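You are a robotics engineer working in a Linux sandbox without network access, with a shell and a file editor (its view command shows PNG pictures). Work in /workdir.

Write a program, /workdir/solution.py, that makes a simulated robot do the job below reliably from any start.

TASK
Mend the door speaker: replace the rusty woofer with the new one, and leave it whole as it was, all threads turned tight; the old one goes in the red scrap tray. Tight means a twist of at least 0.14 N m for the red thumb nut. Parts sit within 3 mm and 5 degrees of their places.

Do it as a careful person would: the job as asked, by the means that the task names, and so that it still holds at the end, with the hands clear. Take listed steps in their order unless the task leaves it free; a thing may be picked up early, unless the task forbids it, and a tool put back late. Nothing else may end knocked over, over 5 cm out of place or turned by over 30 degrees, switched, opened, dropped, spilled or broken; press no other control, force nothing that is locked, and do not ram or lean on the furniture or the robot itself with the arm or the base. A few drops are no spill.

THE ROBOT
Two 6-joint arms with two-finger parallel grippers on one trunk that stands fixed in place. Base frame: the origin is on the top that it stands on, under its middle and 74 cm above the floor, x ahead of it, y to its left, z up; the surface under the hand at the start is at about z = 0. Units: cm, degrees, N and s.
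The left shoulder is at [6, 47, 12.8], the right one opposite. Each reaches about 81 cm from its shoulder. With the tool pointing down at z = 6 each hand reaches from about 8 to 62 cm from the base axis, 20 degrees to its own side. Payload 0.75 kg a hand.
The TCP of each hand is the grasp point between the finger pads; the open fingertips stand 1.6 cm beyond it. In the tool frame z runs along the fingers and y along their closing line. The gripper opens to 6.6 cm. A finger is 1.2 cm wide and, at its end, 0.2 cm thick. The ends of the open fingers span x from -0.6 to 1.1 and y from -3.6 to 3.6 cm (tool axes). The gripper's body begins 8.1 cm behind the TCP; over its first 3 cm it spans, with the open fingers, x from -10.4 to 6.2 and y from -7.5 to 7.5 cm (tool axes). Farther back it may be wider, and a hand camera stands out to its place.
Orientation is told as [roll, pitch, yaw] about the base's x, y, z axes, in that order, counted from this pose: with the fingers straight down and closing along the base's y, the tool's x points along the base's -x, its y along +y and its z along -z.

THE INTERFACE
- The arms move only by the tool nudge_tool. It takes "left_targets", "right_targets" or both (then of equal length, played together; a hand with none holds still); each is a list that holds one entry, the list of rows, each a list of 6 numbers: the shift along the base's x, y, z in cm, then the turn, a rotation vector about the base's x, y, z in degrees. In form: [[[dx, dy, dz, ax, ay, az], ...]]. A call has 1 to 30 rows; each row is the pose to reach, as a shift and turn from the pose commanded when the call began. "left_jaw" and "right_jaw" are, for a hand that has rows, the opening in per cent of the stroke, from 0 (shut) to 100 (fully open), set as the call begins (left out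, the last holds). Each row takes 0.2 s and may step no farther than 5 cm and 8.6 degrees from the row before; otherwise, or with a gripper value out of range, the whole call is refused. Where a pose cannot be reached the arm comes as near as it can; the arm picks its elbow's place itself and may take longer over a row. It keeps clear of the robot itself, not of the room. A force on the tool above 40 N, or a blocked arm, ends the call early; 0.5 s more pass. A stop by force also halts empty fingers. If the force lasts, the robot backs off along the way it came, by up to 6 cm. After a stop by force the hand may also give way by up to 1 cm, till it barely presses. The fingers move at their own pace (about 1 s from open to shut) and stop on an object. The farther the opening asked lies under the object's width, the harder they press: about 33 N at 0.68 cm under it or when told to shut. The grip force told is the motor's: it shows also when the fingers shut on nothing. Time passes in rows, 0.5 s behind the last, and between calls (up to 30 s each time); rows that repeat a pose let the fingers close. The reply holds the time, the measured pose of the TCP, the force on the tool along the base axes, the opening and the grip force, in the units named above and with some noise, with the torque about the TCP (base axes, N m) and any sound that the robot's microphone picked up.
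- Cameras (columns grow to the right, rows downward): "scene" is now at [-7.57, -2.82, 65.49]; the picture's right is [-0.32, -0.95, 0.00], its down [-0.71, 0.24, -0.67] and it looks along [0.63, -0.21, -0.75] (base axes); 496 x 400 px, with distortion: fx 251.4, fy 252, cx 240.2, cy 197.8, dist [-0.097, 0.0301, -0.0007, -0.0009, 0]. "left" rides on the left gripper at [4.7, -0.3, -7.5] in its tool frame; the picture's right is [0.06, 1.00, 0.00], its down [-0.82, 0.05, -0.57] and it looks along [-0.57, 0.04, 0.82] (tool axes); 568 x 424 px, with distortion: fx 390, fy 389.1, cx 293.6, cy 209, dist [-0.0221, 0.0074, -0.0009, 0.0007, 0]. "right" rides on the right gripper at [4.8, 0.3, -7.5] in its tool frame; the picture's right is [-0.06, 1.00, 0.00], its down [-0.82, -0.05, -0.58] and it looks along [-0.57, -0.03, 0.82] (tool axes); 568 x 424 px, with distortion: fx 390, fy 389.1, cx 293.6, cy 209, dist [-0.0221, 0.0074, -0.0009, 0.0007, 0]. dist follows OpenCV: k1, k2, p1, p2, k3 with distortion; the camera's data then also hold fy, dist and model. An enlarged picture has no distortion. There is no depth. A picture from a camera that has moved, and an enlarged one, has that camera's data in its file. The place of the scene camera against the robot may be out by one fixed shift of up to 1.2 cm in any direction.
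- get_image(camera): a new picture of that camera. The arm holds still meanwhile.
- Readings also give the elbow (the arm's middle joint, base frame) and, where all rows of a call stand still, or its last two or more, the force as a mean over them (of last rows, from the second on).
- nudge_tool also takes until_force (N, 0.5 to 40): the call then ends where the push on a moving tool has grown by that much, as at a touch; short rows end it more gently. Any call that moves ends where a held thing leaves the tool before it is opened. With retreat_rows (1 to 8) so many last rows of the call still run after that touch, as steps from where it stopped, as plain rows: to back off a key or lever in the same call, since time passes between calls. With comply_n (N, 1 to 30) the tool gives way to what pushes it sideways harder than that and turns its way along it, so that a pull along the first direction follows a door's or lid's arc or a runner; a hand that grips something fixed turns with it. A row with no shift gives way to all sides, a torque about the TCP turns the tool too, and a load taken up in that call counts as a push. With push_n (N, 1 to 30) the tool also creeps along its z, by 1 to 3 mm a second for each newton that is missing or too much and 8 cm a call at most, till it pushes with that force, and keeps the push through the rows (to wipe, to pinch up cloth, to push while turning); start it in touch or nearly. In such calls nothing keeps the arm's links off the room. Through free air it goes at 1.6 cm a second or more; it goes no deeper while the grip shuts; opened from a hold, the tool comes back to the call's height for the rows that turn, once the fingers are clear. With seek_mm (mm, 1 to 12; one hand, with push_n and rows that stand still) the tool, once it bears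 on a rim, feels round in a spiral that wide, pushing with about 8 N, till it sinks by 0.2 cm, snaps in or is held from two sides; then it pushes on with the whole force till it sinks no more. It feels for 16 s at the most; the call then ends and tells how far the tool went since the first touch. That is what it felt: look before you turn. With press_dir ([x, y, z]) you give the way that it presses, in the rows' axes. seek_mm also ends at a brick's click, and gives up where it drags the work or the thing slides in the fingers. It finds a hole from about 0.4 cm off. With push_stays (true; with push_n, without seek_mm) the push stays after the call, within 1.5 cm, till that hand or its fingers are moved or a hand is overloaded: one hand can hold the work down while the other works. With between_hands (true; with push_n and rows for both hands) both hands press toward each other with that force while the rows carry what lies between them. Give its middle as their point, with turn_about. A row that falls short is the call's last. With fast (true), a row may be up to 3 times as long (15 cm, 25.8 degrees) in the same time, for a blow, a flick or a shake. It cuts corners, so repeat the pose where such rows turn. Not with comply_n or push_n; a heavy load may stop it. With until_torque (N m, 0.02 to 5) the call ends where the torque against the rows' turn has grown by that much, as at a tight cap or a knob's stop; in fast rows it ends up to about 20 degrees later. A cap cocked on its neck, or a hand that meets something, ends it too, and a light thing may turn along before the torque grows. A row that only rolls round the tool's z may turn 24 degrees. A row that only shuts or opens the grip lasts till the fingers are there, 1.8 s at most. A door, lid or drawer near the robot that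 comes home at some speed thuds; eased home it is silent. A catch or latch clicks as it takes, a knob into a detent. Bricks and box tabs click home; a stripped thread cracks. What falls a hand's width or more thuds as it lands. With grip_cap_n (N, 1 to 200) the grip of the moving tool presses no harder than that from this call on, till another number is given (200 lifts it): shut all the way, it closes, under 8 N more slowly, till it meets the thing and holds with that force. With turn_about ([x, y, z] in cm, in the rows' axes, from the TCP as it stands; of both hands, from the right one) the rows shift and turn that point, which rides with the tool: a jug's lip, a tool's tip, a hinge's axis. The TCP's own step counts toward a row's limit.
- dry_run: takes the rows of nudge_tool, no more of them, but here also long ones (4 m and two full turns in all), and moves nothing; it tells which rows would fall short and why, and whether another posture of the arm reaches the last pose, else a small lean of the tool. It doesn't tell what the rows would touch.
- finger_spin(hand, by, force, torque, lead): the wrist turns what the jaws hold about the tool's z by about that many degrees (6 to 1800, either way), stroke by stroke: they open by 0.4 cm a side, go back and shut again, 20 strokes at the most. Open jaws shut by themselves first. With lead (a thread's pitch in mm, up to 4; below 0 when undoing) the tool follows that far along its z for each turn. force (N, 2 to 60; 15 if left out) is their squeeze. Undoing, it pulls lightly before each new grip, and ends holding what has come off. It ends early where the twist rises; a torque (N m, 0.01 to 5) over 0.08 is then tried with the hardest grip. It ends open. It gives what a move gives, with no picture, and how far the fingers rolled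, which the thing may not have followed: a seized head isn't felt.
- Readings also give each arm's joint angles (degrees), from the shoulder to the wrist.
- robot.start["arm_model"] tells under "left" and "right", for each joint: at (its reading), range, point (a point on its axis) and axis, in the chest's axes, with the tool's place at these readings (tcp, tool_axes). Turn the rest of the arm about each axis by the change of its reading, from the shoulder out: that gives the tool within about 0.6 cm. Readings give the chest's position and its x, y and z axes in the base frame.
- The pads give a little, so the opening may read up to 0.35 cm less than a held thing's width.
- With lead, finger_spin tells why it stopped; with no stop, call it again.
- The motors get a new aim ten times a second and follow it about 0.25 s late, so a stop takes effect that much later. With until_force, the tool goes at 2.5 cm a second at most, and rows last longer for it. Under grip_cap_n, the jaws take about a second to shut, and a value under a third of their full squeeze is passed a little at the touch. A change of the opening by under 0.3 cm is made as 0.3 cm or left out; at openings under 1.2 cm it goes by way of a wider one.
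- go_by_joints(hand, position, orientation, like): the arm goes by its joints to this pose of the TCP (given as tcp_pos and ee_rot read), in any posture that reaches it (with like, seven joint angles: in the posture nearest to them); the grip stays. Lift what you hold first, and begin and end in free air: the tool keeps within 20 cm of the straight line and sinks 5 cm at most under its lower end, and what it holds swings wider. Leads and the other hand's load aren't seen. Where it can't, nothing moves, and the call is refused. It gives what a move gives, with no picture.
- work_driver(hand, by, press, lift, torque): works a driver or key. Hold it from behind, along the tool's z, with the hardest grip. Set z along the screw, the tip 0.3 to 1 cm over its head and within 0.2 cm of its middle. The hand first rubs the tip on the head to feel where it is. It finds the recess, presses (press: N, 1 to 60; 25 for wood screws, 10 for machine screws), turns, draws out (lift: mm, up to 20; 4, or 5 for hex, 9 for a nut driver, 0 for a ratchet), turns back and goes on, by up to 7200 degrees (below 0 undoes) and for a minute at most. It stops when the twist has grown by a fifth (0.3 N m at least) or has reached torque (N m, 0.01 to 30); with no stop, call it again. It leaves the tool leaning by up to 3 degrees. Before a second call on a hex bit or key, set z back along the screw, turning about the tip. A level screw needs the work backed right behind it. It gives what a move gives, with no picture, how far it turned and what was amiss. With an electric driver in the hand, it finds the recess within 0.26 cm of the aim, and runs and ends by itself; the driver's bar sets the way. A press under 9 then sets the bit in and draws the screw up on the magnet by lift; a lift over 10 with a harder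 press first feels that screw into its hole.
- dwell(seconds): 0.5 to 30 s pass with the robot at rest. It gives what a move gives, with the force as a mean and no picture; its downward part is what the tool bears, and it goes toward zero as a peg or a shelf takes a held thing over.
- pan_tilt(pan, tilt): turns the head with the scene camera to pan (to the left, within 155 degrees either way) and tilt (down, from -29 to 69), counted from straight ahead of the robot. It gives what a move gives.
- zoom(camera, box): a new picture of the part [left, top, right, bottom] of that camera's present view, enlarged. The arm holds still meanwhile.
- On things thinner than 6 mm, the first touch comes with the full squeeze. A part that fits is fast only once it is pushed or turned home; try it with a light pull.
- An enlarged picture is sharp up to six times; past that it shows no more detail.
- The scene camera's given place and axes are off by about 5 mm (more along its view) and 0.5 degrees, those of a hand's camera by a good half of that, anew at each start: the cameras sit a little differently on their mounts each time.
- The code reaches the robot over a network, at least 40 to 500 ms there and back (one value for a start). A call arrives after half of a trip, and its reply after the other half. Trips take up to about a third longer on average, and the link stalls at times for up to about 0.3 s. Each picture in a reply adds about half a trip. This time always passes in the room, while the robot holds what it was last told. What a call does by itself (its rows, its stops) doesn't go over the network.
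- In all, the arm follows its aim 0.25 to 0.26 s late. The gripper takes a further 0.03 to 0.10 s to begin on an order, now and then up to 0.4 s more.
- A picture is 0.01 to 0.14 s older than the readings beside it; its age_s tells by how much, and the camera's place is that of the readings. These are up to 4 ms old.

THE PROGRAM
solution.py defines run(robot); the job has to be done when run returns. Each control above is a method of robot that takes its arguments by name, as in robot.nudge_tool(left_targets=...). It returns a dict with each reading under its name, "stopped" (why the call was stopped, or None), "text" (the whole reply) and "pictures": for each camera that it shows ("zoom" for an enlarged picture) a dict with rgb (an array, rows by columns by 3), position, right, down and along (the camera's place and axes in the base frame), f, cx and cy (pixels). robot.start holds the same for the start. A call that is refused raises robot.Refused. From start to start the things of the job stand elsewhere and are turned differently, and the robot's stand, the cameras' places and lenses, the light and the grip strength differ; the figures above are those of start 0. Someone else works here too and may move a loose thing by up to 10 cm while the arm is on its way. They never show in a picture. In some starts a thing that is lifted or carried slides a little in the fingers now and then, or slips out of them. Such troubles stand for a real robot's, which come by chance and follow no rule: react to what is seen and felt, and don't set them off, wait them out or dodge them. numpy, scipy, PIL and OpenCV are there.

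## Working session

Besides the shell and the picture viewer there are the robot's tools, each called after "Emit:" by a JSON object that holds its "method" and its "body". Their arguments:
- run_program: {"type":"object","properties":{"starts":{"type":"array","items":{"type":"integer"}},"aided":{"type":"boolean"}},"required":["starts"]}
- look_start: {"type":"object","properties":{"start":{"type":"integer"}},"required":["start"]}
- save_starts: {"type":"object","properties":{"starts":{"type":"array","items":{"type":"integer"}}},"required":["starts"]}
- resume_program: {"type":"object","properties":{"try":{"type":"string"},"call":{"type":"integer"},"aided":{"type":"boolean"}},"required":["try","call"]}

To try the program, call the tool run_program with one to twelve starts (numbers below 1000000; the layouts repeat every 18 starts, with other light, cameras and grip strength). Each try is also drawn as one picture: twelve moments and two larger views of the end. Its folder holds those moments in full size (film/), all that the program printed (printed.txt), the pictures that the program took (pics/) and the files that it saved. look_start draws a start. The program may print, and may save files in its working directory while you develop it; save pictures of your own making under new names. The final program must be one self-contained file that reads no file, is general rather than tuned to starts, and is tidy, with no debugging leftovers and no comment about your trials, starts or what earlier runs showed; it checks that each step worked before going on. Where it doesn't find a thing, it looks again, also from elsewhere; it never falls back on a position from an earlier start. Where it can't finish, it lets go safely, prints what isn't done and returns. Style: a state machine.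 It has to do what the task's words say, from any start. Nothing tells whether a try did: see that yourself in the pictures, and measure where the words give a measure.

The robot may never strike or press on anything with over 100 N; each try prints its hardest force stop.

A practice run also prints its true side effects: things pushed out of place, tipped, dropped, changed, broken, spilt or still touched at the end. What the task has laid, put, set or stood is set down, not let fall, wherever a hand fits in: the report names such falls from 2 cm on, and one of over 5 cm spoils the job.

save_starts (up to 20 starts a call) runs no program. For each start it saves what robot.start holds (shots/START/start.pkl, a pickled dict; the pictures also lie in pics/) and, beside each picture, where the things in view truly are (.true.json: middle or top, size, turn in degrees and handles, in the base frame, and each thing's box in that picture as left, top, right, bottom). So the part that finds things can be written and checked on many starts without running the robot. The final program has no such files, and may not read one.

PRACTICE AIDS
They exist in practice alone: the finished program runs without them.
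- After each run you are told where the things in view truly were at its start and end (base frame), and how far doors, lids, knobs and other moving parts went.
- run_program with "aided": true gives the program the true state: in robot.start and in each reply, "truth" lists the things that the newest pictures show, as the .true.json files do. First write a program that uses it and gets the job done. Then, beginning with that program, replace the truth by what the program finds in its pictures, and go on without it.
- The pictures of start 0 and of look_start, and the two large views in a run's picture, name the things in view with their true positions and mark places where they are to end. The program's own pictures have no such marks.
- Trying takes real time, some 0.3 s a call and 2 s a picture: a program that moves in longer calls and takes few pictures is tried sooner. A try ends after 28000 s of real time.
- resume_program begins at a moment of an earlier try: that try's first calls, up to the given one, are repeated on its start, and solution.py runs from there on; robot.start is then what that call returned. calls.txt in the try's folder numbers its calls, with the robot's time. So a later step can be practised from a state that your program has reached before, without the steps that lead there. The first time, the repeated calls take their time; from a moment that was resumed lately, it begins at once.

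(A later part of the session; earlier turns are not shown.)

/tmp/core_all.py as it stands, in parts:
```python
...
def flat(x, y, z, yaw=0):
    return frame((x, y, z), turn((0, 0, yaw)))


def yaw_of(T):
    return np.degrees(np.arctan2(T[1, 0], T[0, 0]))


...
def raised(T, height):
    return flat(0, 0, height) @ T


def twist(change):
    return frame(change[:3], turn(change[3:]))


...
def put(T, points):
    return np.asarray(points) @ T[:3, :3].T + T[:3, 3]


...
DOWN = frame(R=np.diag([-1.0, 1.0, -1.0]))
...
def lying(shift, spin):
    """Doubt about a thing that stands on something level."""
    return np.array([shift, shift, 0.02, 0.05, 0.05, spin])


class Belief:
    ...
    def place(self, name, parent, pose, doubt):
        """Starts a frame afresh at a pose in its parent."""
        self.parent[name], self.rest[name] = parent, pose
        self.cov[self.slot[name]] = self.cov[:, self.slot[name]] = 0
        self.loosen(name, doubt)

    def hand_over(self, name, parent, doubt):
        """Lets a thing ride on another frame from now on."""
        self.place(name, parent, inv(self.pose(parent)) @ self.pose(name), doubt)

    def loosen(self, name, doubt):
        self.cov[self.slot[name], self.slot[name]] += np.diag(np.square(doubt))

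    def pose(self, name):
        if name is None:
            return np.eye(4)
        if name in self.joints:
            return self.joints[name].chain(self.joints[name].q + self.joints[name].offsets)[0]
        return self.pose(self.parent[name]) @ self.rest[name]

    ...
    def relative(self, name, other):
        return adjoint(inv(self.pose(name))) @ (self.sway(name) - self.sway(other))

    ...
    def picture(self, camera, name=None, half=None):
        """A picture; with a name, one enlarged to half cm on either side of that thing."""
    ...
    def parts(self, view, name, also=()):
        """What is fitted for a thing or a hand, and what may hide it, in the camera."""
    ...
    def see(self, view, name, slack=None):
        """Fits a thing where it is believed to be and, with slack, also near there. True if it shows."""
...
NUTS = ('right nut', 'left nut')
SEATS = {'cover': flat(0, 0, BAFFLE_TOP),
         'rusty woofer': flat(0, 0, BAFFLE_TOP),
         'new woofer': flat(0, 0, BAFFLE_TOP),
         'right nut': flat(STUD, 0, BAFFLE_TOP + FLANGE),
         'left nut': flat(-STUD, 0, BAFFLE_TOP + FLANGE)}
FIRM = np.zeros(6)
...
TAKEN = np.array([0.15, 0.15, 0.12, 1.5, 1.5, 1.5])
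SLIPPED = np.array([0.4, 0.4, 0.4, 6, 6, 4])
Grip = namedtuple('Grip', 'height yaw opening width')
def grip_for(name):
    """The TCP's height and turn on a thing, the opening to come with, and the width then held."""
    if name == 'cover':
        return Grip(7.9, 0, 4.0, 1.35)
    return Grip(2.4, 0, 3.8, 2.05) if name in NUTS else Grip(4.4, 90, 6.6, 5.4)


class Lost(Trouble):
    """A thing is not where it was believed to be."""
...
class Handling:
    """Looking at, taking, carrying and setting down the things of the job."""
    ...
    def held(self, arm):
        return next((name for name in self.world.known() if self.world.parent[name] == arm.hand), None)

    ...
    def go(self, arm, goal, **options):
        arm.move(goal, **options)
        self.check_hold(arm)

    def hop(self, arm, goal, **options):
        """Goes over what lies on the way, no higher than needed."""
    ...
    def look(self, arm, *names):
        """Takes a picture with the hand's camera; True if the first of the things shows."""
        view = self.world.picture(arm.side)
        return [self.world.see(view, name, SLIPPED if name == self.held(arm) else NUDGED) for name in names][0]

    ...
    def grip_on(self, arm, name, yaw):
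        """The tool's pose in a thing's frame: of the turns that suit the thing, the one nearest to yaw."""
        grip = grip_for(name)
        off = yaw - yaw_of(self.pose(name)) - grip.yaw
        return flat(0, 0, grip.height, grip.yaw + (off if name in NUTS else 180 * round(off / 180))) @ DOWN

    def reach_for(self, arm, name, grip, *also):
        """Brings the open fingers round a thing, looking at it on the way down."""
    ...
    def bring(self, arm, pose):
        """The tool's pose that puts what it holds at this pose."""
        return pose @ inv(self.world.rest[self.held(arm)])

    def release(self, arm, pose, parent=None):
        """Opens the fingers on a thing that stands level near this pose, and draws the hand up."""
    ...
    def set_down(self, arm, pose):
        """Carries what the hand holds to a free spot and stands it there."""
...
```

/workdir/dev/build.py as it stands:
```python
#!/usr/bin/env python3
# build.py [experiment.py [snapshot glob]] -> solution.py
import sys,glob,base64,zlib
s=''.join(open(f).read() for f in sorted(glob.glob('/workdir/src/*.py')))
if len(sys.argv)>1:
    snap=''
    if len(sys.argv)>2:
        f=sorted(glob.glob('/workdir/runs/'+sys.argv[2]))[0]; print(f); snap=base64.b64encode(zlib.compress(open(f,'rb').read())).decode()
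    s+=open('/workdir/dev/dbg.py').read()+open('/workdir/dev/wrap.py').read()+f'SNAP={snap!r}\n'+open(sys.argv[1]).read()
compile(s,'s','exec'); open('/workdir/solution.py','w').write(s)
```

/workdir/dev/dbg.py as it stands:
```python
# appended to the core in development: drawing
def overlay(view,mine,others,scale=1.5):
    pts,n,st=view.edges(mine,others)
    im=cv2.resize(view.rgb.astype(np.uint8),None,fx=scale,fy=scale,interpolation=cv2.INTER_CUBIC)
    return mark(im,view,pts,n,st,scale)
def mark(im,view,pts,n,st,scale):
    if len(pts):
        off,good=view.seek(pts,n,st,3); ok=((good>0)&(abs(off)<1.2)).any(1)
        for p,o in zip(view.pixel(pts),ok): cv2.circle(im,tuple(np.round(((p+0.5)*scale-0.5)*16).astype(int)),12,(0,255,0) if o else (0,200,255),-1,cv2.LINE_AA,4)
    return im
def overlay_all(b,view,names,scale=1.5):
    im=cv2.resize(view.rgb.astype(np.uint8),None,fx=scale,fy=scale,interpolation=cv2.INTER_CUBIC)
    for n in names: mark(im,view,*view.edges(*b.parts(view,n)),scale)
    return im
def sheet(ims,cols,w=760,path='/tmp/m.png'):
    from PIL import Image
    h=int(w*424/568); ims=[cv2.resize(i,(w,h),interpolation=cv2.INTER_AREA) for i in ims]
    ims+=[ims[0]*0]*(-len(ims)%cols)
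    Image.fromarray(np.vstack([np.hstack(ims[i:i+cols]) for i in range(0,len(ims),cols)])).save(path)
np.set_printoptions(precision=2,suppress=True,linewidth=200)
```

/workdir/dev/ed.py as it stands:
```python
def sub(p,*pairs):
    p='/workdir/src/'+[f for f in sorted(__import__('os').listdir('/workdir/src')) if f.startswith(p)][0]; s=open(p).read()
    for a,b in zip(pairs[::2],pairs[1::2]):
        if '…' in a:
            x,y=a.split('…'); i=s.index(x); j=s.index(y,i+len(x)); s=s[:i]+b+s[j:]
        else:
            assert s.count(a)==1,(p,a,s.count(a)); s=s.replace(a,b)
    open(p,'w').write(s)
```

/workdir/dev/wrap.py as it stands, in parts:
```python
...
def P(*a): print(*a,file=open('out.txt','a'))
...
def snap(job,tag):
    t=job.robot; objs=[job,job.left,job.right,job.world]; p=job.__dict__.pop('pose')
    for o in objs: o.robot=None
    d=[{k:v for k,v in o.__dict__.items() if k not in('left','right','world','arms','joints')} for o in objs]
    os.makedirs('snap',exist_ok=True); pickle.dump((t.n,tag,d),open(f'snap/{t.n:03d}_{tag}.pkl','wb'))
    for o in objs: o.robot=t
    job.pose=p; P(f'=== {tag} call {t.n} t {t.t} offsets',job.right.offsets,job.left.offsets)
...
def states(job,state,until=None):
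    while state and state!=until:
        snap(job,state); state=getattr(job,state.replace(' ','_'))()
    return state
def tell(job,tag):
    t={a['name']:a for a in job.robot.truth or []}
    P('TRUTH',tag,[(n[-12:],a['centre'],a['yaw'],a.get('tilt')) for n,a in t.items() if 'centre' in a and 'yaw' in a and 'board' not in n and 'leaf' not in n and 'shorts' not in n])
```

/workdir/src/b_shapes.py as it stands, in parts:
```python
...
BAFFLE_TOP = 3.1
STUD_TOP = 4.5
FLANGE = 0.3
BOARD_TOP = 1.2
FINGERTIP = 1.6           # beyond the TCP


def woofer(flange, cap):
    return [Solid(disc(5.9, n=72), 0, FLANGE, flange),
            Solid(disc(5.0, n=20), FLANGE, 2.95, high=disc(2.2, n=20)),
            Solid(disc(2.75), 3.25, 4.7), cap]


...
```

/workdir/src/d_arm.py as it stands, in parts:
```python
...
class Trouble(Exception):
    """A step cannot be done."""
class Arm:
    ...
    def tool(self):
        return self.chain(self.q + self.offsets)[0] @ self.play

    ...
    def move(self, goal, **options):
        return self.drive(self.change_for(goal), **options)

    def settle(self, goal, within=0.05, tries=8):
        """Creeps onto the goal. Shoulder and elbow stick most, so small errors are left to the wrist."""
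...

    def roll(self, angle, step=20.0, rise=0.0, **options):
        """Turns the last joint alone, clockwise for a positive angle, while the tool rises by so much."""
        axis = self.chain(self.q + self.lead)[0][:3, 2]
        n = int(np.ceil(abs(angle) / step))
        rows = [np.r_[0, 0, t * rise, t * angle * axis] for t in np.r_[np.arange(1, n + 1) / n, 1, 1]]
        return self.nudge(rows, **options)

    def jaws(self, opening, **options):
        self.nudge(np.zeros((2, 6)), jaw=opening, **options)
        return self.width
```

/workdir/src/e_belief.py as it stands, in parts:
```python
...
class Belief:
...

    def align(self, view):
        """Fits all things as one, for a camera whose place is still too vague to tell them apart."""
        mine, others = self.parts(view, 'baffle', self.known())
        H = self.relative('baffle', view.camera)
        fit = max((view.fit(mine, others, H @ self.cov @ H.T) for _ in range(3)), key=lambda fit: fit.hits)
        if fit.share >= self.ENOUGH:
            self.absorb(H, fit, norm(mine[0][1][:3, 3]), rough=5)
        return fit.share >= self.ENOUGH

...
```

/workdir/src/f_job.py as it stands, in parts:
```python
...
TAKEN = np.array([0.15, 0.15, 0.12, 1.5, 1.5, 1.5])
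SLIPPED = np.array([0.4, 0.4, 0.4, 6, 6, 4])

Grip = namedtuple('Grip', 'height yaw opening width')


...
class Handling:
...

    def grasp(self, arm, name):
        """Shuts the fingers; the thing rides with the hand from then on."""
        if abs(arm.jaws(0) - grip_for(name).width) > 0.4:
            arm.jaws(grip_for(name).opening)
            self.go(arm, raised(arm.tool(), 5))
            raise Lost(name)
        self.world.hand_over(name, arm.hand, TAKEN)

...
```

View /tmp/m.png

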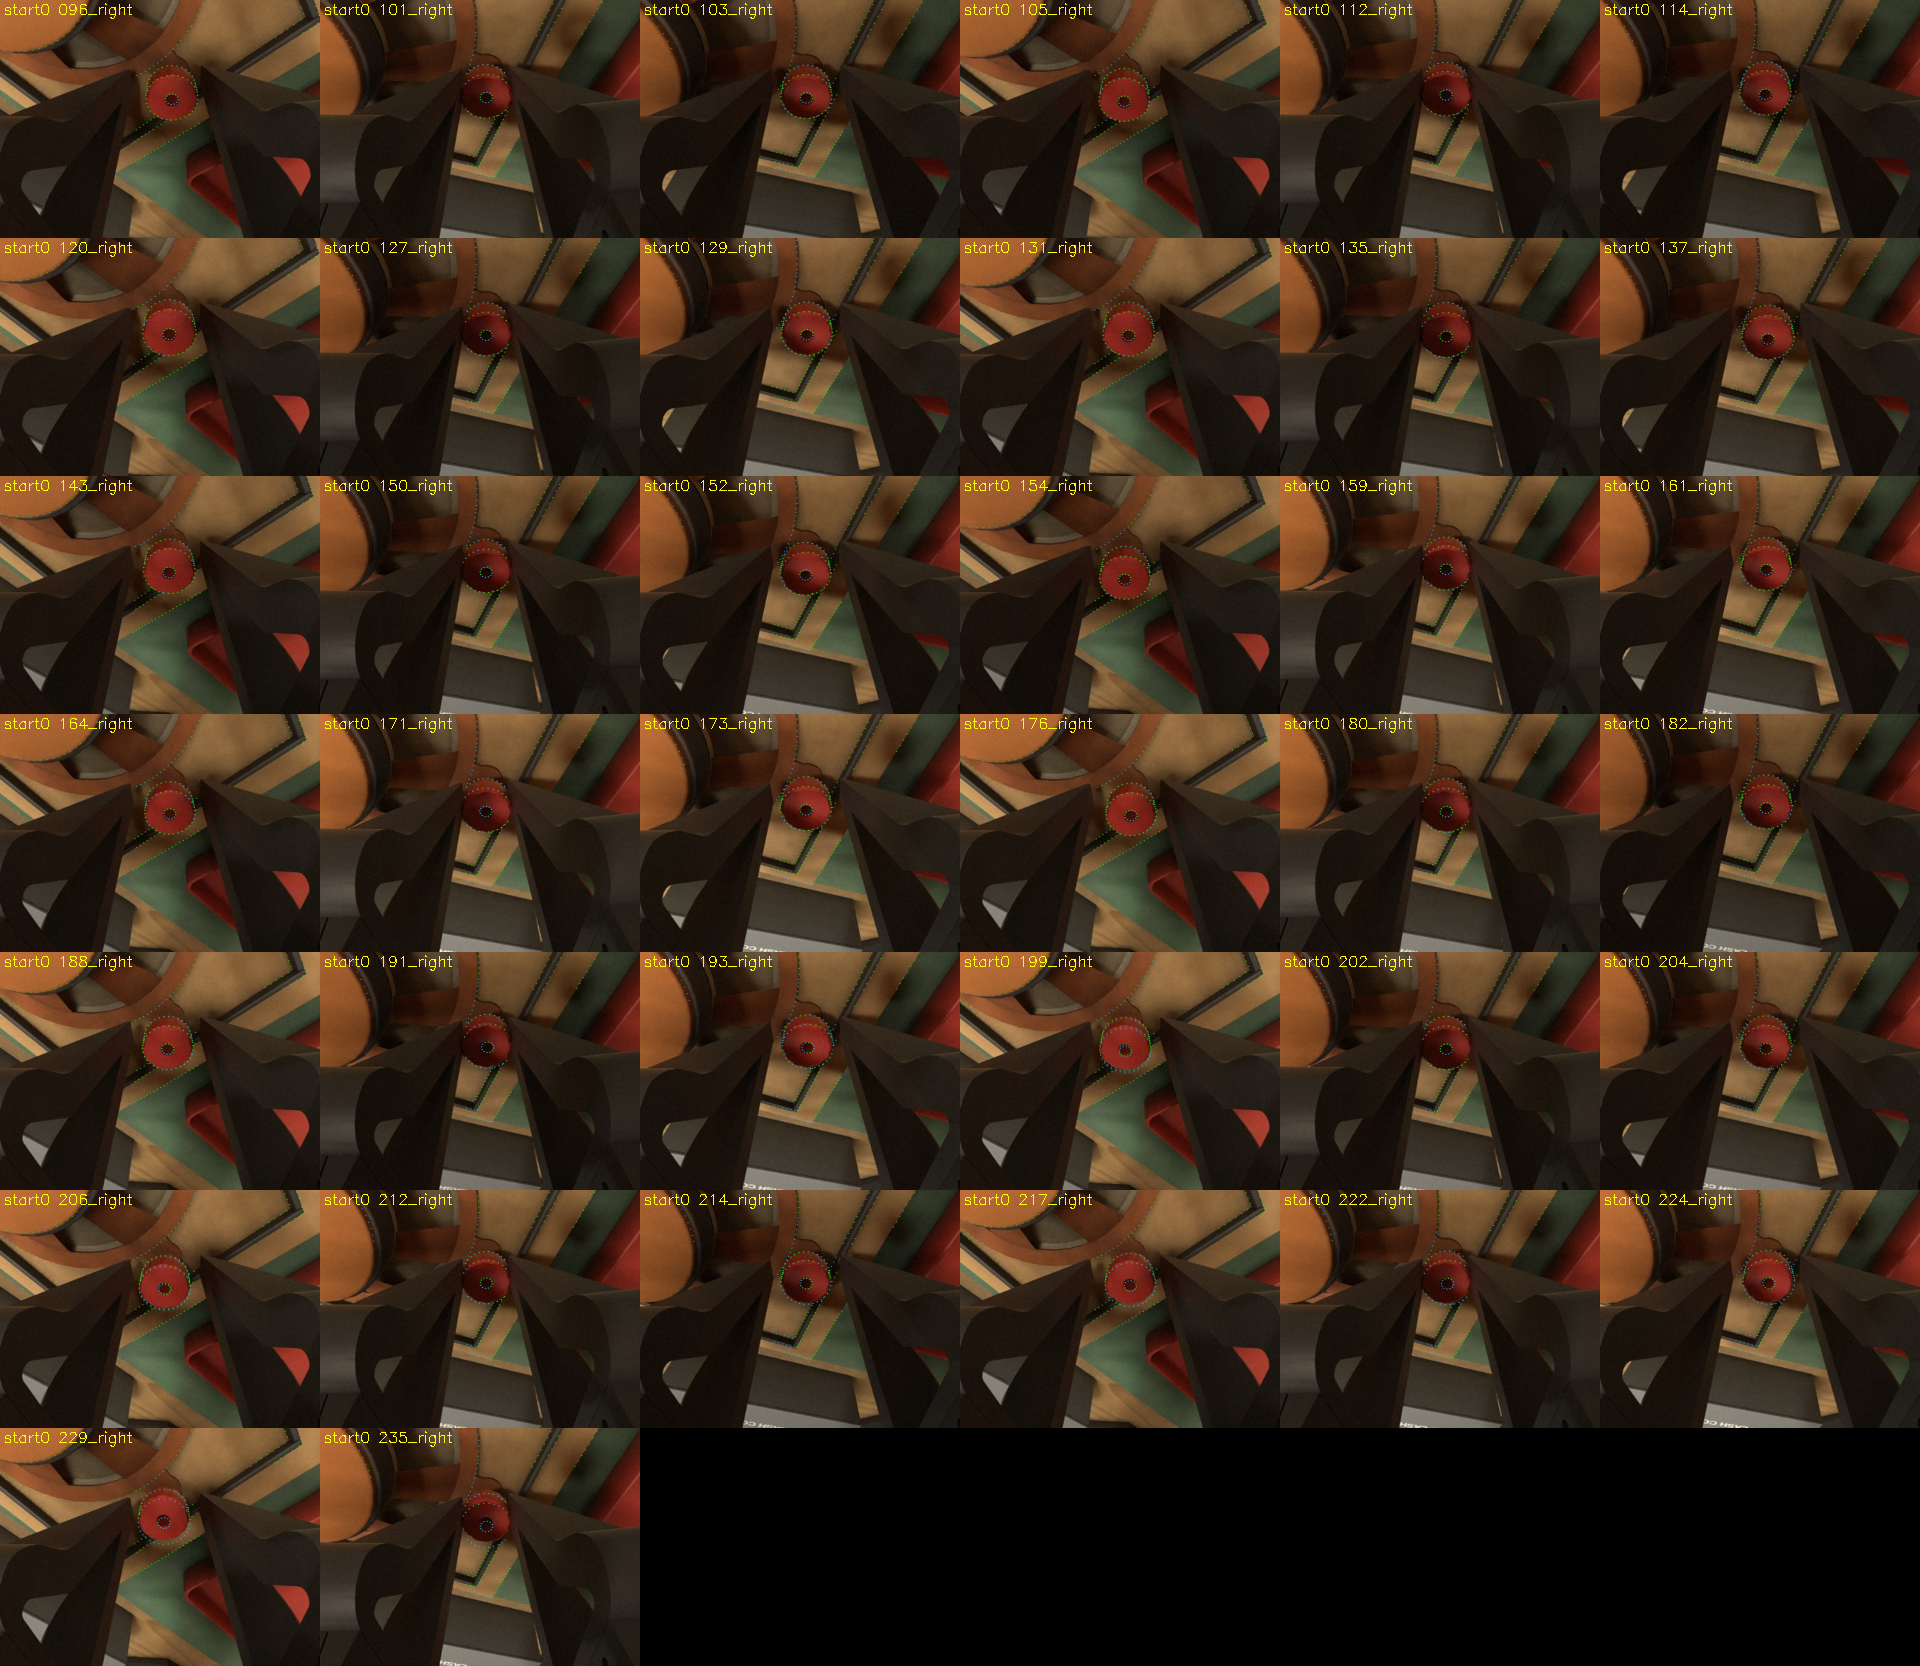

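```bash
cd /workdir
python3 - <<'E'
import sys; sys.path.insert(0,'dev')
from ed import sub
sub('b',"FLANGE = 0.3\n","FLANGE = 0.3\nPITCH = 0.1\nTHREAD = 0.52             # how far a nut climbs before it is free\n")
sub('d',"def roll(self, angle, step=20.0,","def roll(self, angle, step=23.6,")
sub('e',"    def align(self, view):",'''    def glimpse(self, view, name, slack):
        """A thing's pose in this picture if it may have moved by slack, or None; the belief stays."""
        H = self.relative(name, view.camera)
        fit = view.fit(*self.parts(view, name), H @ self.cov @ H.T + np.diag(np.square(slack)))
        return self.pose(name) @ twist(fit.change) if fit.share >= self.ENOUGH else None

    def align(self, view):''')
sub('f',"Grip = namedtuple('Grip', 'height yaw opening width')","Grip = namedtuple('Grip', 'height yaw opening width force')",
"SLIPPED = np.array([0.4, 0.4, 0.4, 6, 6, 4])\n","SLIPPED = np.array([0.4, 0.4, 0.4, 6, 6, 4])\nLIFTED = np.array([0.15, 0.15, 0.3, 1, 2, 1])\nWRIST = 165               # the last joint's swing to either side\n",
'''and the width then held."""…class Lost''','''the width then held, the squeeze."""
    if name == 'cover':
        return Grip(7.9, 0, 4.0, 1.35, 200)
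    return Grip(2.7, 0, 3.2, 2.05, 20) if name in NUTS else Grip(4.4, 90, 6.6, 5.4, 200)


''',
"        if abs(arm.jaws(0) - grip_for(name).width) > 0.4:\n            arm.jaws(grip_for(name).opening)\n            self.go(arm, raised(arm.tool(), 5))\n            raise Lost(name)\n        self.world.hand_over(name, arm.hand, TAKEN)",
"        self.pinch(arm, name)\n        self.world.hand_over(name, arm.hand, TAKEN)",
"    def grasp(self, arm, name):",'''    def pinch(self, arm, name, force=None):
        grip = grip_for(name)
        if abs(arm.jaws(0, grip_cap_n=force or grip.force) - grip.width) > 0.4:
            arm.jaws(grip.opening)
            self.go(arm, raised(arm.tool(), 5))
            raise Lost(name)

    def grasp(self, arm, name):''',
'''    def set_down(self, arm, pose):…def crest''','''    def set_down(self, arm, pose, ground='board'):
        """Carries what the hand holds to a free spot and stands it there."""
        name = self.held(arm)
        self.hop(arm, self.bring(arm, raised(pose, 1.3)), speed=8)
        self.look(arm, name, ground)
        self.go(arm, self.bring(arm, raised(pose, 0.3)), speed=3)
        self.go(arm, self.bring(arm, raised(pose, -0.2)), speed=2)
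        self.release(arm, pose)
        if not self.look(arm, name):
            raise Lost(name)

    def gained(self, name, view):
        """How far a held thing shows above its seat, even if the baffle has come along with it."""
        self.world.see(view, name, SLIPPED)
        baffle = self.world.glimpse(view, 'baffle', LIFTED)
        return 0 if baffle is None else (inv(baffle @ SEATS[name]) @ self.pose(name))[2, 3]

    def wound(self, nut, wrist):
        """The right hand's grip on a nut, with the last joint at about this angle."""
        x, y = self.pose(nut)[:2, 3] - self.right.shoulder[:2]
        return self.grip_on(self.right, nut, np.degrees(np.arctan2(y, x)) - wrist)

    def centre(self, nut, within):
        grip = self.grip_on(self.right, nut, yaw_of(self.right.tool() @ DOWN))
        self.right.settle(self.pose(nut) @ grip, within, 4)

    def wind_back(self, nut, wrist):
        """Turns the open fingers round a nut on its stud, and centres them on it."""
        self.right.jaws(grip_for(nut).opening)
        self.centre(nut, 0.2)
        self.right.roll(wrist - self.right.q[5])
        self.world.loosen('baffle', lying(0.05, 0.3))
        if not self.look(self.right, 'baffle'):
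            raise Lost('baffle')
        self.centre(nut, 0.1)

    def screw(self, nut, wrist, **options):
        """Turns the gripped nut until the last joint is at this angle; True if the twist stops it sooner."""
        world, right, before = self.world, self.right, self.right.q[5]
        stopped = right.roll(wrist - before, rise=(before - wrist) / 360 * PITCH, **options)['stopped']
        height = world.rest[nut][2, 3] - SEATS[nut][2, 3] + (before - right.q[5]) / 360 * PITCH
        world.place(nut, 'baffle', raised(SEATS[nut], np.clip(height, 0, THREAD)), (0.02, 0.02, 0.1, 0, 0, 0))
        return bool(stopped)


''')
E
cat >> src/g_job.py <<'E'

    def undo(self):
        """Unscrews a nut stroke by stroke, until it can be lifted off its stud, and stands it beside the woofer."""
        world, right = self.world, self.right
        nut = next((nut for nut in NUTS if world.parent[nut] == 'baffle'), None)
        if nut is None:
            return 'scrap'
        self.reach_for(right, nut, self.wound(nut, 150))
        for stroke in range(14):
            self.wind_back(nut, WRIST)
            self.pinch(right, nut)
            self.screw(nut, -WRIST)
            if stroke < 5 or stroke % 2 == 0:
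                continue
            low, rest = right.tool(), world.rest[nut]
            world.hand_over(nut, right.hand, TAKEN)
            self.go(right, raised(low, 0.6), speed=2)
            if self.gained(nut, world.picture('right')) > THREAD + 0.25:
                break
            right.move(low, speed=2)
            world.place(nut, 'baffle', rest, FIRM)
        else:
            raise Trouble(f'the {nut} does not come off')
        self.go(right, raised(right.tool(), 0.8), speed=2)
        spot = put(self.pose('baffle'), (SEATS[nut][0, 3], 4.7, BAFFLE_TOP))
        right.roll(-140 - right.q[5])
        self.set_down(right, flat(*spot, yaw_of(self.pose(nut))), 'baffle')
        return 'undo'

    def scrap(self):
        world, right, name = self.world, self.right, 'rusty woofer'
        self.reach_for(right, name, self.grip_on(right, name, 0))
        self.grasp(right, name)
        self.go(right, raised(right.tool(), 2.2), speed=2)
        if self.gained(name, world.picture('right')) < 1.2:
            raise Trouble('the rusty woofer does not come off its studs')
        self.set_down(right, self.pose('tray') @ flat(0, 0, 0.4, yaw_of(inv(self.pose('tray')) @ self.pose(name))), 'tray')
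        return 'seat'
E
cat > dev/x5.py <<'E'
_g=Handling.gained
def gained(s,*a):
    g=_g(s,*a); P('GAINED',round(g,2)); tell(s,''); return g
Handling.gained=gained
def experiment(job,state):
    states(job,state,'seat'); snap(job,'seat'); tell(job,'end')
E
python3 dev/build.py dev/x5.py '014_start0/snap/083*'
```

```text
/workdir/runs/014_start0/snap/083_undo.pkl
```

Emit:
{"method": "resume_program", "body": {"try": "014_start0", "call": 83, "aided": true}}

```text
start 0: the program ran to its end; ended at 452 s after 181 calls; force stops 0; side effects: none; picture: runs/019_start0/film.png
truly, at the start (base frame, cm): new woofer middle [35.9, 11.7, 3.6], turned -9.0 degrees; grey splash cover middle [33.8, -14.8, 8.1], turned -90.0 degrees; scrap top [37.8, -39.1, 1.6], turned -90.0 degrees; green work shorts middle [33.2, 33.1, 3.4], its own corners (two of the hem, then the upper outer ends) [[32.2, 28.5, 0.1], [45.1, 29.4, 0.1], [45.0, 39.8, 0.5], [30.2, 42.4, 0.2]], the middle of its top edge [40.8, 35.1, 0.1], 18% lying open; red scrap tray middle [37.8, -39.1, 2.6], turned -90.0 degrees; speaker baffle middle [33.8, -14.8, 3.5], turned -90.0 degrees; green work board middle [35.8, -14.8, 0.6], turned -90.0 degrees
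truly, at the end (base frame, cm): new woofer middle [14.5, 0.4, 2.4], turned 91.0 degrees; red thumb nut middle [38.1, -8.7, 5.6], turned -5.0 degrees; red thumb nut middle [37.8, -22.2, 5.6], turned -32.0 degrees; grey splash cover middle [12.5, -23.6, 3.8], turned -90.0 degrees; rusty woofer middle [38.3, -38.5, 4.0], turned -90.0 degrees; scrap top [37.8, -39.1, 1.6], turned -90.0 degrees; red scrap tray middle [37.8, -39.1, 2.6], turned -90.0 degrees; speaker baffle middle [33.2, -15.4, 3.5], turned -91.0 degrees; green work board middle [35.8, -14.8, 0.6], turned -90.0 degrees; green work shorts middle [33.2, 33.1, 3.4], its own corners (two of the hem, then the upper outer ends) [[32.2, 28.5, 0.1], [45.1, 29.4, 0.1], [45.0, 39.8, 0.5], [30.2, 42.4, 0.2]], the middle of its top edge [40.8, 35.1, 0.1], 18% lying open; speaker leaflet middle [63.2, -11.2, 13.3], turned -90.0 degrees
 ~~~~~~^^^^^^^^^^^^^^^^^^
  File "solution.py", line 1159, in states
    snap(job,state); state=getattr(job,state.replace(' ','_'))()
                           ~~~~~~~~~~~~~~~~~~~~~~~~~~~~~~~~~~~^^
  File "solution.py", line 1064, in scrap
    self.set_down(right, self.pose('tray') @ flat(0, 0, 0.4, yaw_of(inv(self.pose('tray')) @ self.pose(name))), 'tray')
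    ~~~~~~~~~~~~~^^^^^^^^^^^^^^^^^^^^^^^^^^^^^^^^^^^^^^^^^^^^^^^^^^^^^^^^^^^^^^^^^^^^^^^^^^^^^^^^^^^^^^^^^^^^^^^^^^^^^^
  File "solution.py", line 890, in set_down
    raise Lost(name)
<run_path>.Lost: the rusty woofer is not where it was
```

```bash
cd /workdir; ls runs | tail -3; grep -E '^(GAINED|TRUTH|===|   see)' runs/019_start0/out.txt | sed 's/offsets.*//' | cut -c1-230 | tail -42; ls runs/019_start0/ov | tr '\n' ' '
```

```text
017_start0
018_start0
019_start0
   see 125 right right nut: NO 20/45 d[-0.04  0.13 -0.07 -0.29 -0.13  0.  ] 19/44 d[-0.05  0.1  -0.16  0.49  0.69  0.  ] -> right hand [ -0.12  -0.05   2.6   -0.06   0.39 -66.02]
GAINED 0.52
TRUTH  [('new woofer', [14.5, 0.4, 2.4], 91.0, 0), ('ed thumb nut', [33.3, -21.9, 6.7], 84.0, 1), ('splash cover', [12.5, -23.6, 3.8], -90.0, 0), ('rusty woofer', [33.5, -15.1, 6.9], -91.0, 1), ('eaker baffle', [33.5, -15.2, 3.7],
   see 131 right baffle: ok 112/160 d[ 0.12 -0.11  0.01  0.05 -0.01 -0.34] 116/161 d[ 0.13 -0.1   0.01  0.06 -0.02 -0.44] ->  [ 33.35 -15.49   1.22   0.04  -0.12 -91.75]
   see 141 right baffle: ok 101/152 d[ 0.14 -0.19  0.02  0.03 -0.   -0.51] 110/150 d[ 0.16 -0.16  0.02  0.06 -0.04 -0.82] ->  [ 33.24 -15.56   1.22   0.05  -0.13 -92.19]
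   see 145 right right nut: ok 25/42 d[ 0.06  0.13 -0.05 -0.33  0.24 -0.  ] 25/42 d[ 0.05  0.13 -0.1   0.55  1.09 -0.  ] -> right hand [ -0.36  -0.06   2.51   1.17   0.97 -64.81]
GAINED 1.65
TRUTH  [('new woofer', [14.5, 0.4, 2.4], 91.0, 0), ('ed thumb nut', [32.9, -22.3, 7.5], -9.0, 0), ('splash cover', [12.5, -23.6, 3.8], -90.0, 0), ('rusty woofer', [33.4, -15.3, 6.7], -92.0, 0), ('eaker baffle', [33.4, -15.3, 3.5],
   see 151 right right nut: ok 25/42 d[-0.    0.   -0.01  0.11  0.08  0.  ] 23/43 d[-0.02  0.07 -0.11  4.66  1.66  0.  ] -> right hand [ -0.36  -0.06   2.52   1.12   1.11 -64.81]
   see 151 right baffle: ok 204/227 d[ 0.02 -0.    0.1  -0.03  0.01 -0.22] 202/226 d[ 0.02  0.    0.1  -0.04  0.03 -0.27] ->  [ 33.25 -15.56   1.24   0.06  -0.14 -92.34]
   see 157 right right nut: ok 50/66 d[ 0.02 -0.17  0.01  0.   -0.01  0.01] 49/66 d[ 0.02 -0.17  0.    0.   -0.    0.07] ->  [  37.56  -22.46    4.34   -0.     -0.   -115.79]
=== undo call 157 t 268.8 
   see 163 right baffle: ok 286/369 d[ 0.09  0.05 -0.1   0.03  0.02 -0.06] 284/369 d[ 0.09  0.04 -0.1   0.    0.04 -0.09] ->  [ 33.27 -15.6    1.22   0.06  -0.15 -92.41]
   see 165 right baffle: ok 222/333 d[ 0.03  0.06 -0.01  0.01 -0.01 -0.02] 229/333 d[ 0.03  0.07 -0.01 -0.02  0.   -0.01] ->  [ 33.28 -15.59   1.22   0.06  -0.16 -92.44]
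   see 170 right baffle: ok 189/251 d[ 0.04  0.07 -0.01 -0.01  0.   -0.1 ] 190/252 d[ 0.05  0.07 -0.02 -0.02 -0.01 -0.15] ->  [ 33.31 -15.61   1.22   0.06  -0.16 -92.55]
   see 176 right baffle: ok 192/248 d[ 0.04  0.01 -0.02 -0.02 -0.02 -0.03] 190/248 d[ 0.04  0.01 -0.02 -0.02 -0.03 -0.04] ->  [ 33.31 -15.63   1.21   0.05  -0.17 -92.58]
   see 181 right baffle: ok 168/242 d[ 0.01  0.03 -0.03 -0.    0.03 -0.06] 167/242 d[ 0.01  0.03 -0.03 -0.01  0.02 -0.09] ->  [ 33.32 -15.64   1.21   0.05  -0.16 -92.64]
   see 187 right baffle: ok 189/265 d[-0.01 -0.03 -0.02 -0.03  0.04  0.04] 188/265 d[-0.01 -0.04 -0.02 -0.03  0.04  0.04] ->  [ 33.3  -15.64   1.2    0.05  -0.15 -92.6 ]
   see 192 right baffle: ok 203/267 d[ 0.   -0.02 -0.02 -0.01  0.06  0.04] 204/267 d[ 0.   -0.02 -0.02 -0.01  0.07  0.03] ->  [ 33.29 -15.64   1.2    0.06  -0.13 -92.57]
   see 197 right baffle: ok 228/296 d[ 0.06 -0.07  0.01  0.05  0.03  0.37] 229/295 d[ 0.06 -0.08  0.01  0.06  0.03  0.42] ->  [ 33.25 -15.67   1.2    0.08  -0.14 -92.26]
   see 205 right left nut: NO 24/44 d[ 0.08 -0.11  0.01  0.76  0.4  -0.  ] 26/44 d[ 0.1  -0.08 -0.    1.63  0.25 -0.  ] -> right hand [  0.5    0.03   2.68  -0.46   0.78 -53.39]
GAINED 0.45
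TRUTH  [('new woofer', [14.5, 0.4, 2.4], 91.0, 0), ('ed thumb nut', [37.7, -22.3, 5.7], -32.0, 2), ('splash cover', [12.5, -23.6, 3.8], -90.0, 0), ('rusty woofer', [33.2, -15.6, 7.0], -91.0, 2), ('eaker baffle', [33.2, -15.5, 3.7]
   see 210 right baffle: ok 198/264 d[ 0.08 -0.1   0.    0.09  0.06  0.5 ] 195/263 d[ 0.07 -0.1   0.01  0.1   0.07  0.63] ->  [ 33.19 -15.71   1.2    0.12  -0.14 -91.85]
   see 223 right baffle: ok 226/291 d[ 0.05 -0.02  0.01  0.07  0.05  0.11] 226/290 d[ 0.05 -0.02  0.01  0.08  0.05  0.13] ->  [ 33.18 -15.74   1.21   0.15  -0.15 -91.76]
   see 229 right left nut: NO 23/43 d[-0.04  0.07 -0.04 -0.17 -0.06  0.  ] 23/43 d[-0.05  0.08 -0.04  0.13  0.2   0.  ] -> right hand [  0.08  -0.03   2.81  -0.14  -0.13 -53.84]
GAINED 1.03
TRUTH  [('new woofer', [14.5, 0.4, 2.4], 91.0, 0), ('ed thumb nut', [37.8, -22.2, 5.6], -32.0, 0), ('splash cover', [12.5, -23.6, 3.8], -90.0, 0), ('rusty woofer', [33.2, -15.5, 6.7], -91.0, 0), ('eaker baffle', [33.2, -15.4, 3.5]
   see 235 right left nut: ok 14/44 d[-0.05 -0.04 -0.    0.19 -0.17  0.  ] 28/43 d[ 0.01  0.03 -0.25  2.76  1.49  0.  ] -> right hand [  0.09   0.     3.06  -1.99   2.54 -53.83]
   see 235 right baffle: ok 139/173 d[ 0.01 -0.01  0.02  0.01  0.03  0.16] 138/171 d[ 0.02 -0.    0.02 -0.    0.01  0.26] ->  [ 33.18 -15.74   1.21   0.16  -0.15 -91.67]
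   see 241 right left nut: ok 49/66 d[-0.04 -0.1   0.01  0.    0.   -0.01] 49/66 d[-0.04 -0.1   0.01  0.    0.   -0.09] ->  [  38.06   -8.99    4.32    0.     -0.   -116.04]
=== undo call 241 t 412.6 
=== scrap call 241 t 412.6 
   see 245 right baffle: ok 307/374 d[ 0.04 -0.07  0.02  0.17 -0.01  0.06] 310/374 d[ 0.04 -0.07  0.02  0.24  0.05  0.24] ->  [ 33.16 -15.75   1.21   0.21  -0.21 -91.69]
   see 247 right baffle: ok 256/321 d[-0.01 -0.02  0.01  0.1   0.04  0.02] 254/322 d[-0.02 -0.02  0.01  0.11  0.06  0.14] ->  [ 33.15 -15.75   1.21   0.24  -0.22 -91.68]
   see 252 right rusty woofer: ok 76/98 d[ 0.03 -0.03 -0.02 -0.2  -0.31 -0.02] 75/98 d[ 0.03 -0.03 -0.03 -0.21 -0.31 -0.14] -> right hand [ 0.01 -0.02  4.45  0.49 -0.06 90.1 ]
GAINED 2.09
TRUTH  [('new woofer', [14.5, 0.4, 2.4], 91.0, 0), ('ed thumb nut', [37.7, -22.2, 5.6], -32.0, 0), ('splash cover', [12.5, -23.6, 3.8], -90.0, 0), ('rusty woofer', [33.3, -15.4, 8.8], -91.0, 0), ('eaker baffle', [33.2, -15.4, 3.5]
   see 258 right rusty woofer: NO 32/80 d[-0.    0.   -0.    0.   -0.01 -0.01] 31/80 d[ 0.03  0.12 -0.06  1.67 -0.3   0.  ] -> right hand [ 0.01 -0.02  4.45  0.49 -0.06 90.1 ]
   see 258 right tray: ok 20/20 d[-0.03  0.01 -0.01  0.03  0.01 -0.15] ->  [ 37.75 -38.94   1.2    0.     0.    -0.2 ]
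   see 264 right rusty woofer: NO 42/80 d[-0.04  0.    0.01 -0.    0.    0.03] 42/80 d[-0.04  0.    0.01 -0.    0.    0.13] ->  [ 37.79 -38.9    1.6   -0.    -0.   -91.02]
=== end call 264 t 451.9 
087_right.jpg 089_right.jpg 094_right.jpg 101_right.jpg 106_right.jpg 111_right.jpg 116_right.jpg 121_right.jpg 125_right.jpg 131_right.jpg 141_right.jpg 145_right.jpg 151_right.jpg 157_right.jpg 163_right.jpg 165_right.jpg 170_right.jpg 176_right.jpg 181_right.jpg 187_right.jpg 192_right.jpg 197_right.jpg 205_right.jpg 210_right.jpg 223_right.jpg 229_right.jpg 235_right.jpg 241_right.jpg 245_right.jpg 247_right.jpg 252_right.jpg 258_right.jpg 264_right.jpg 
```

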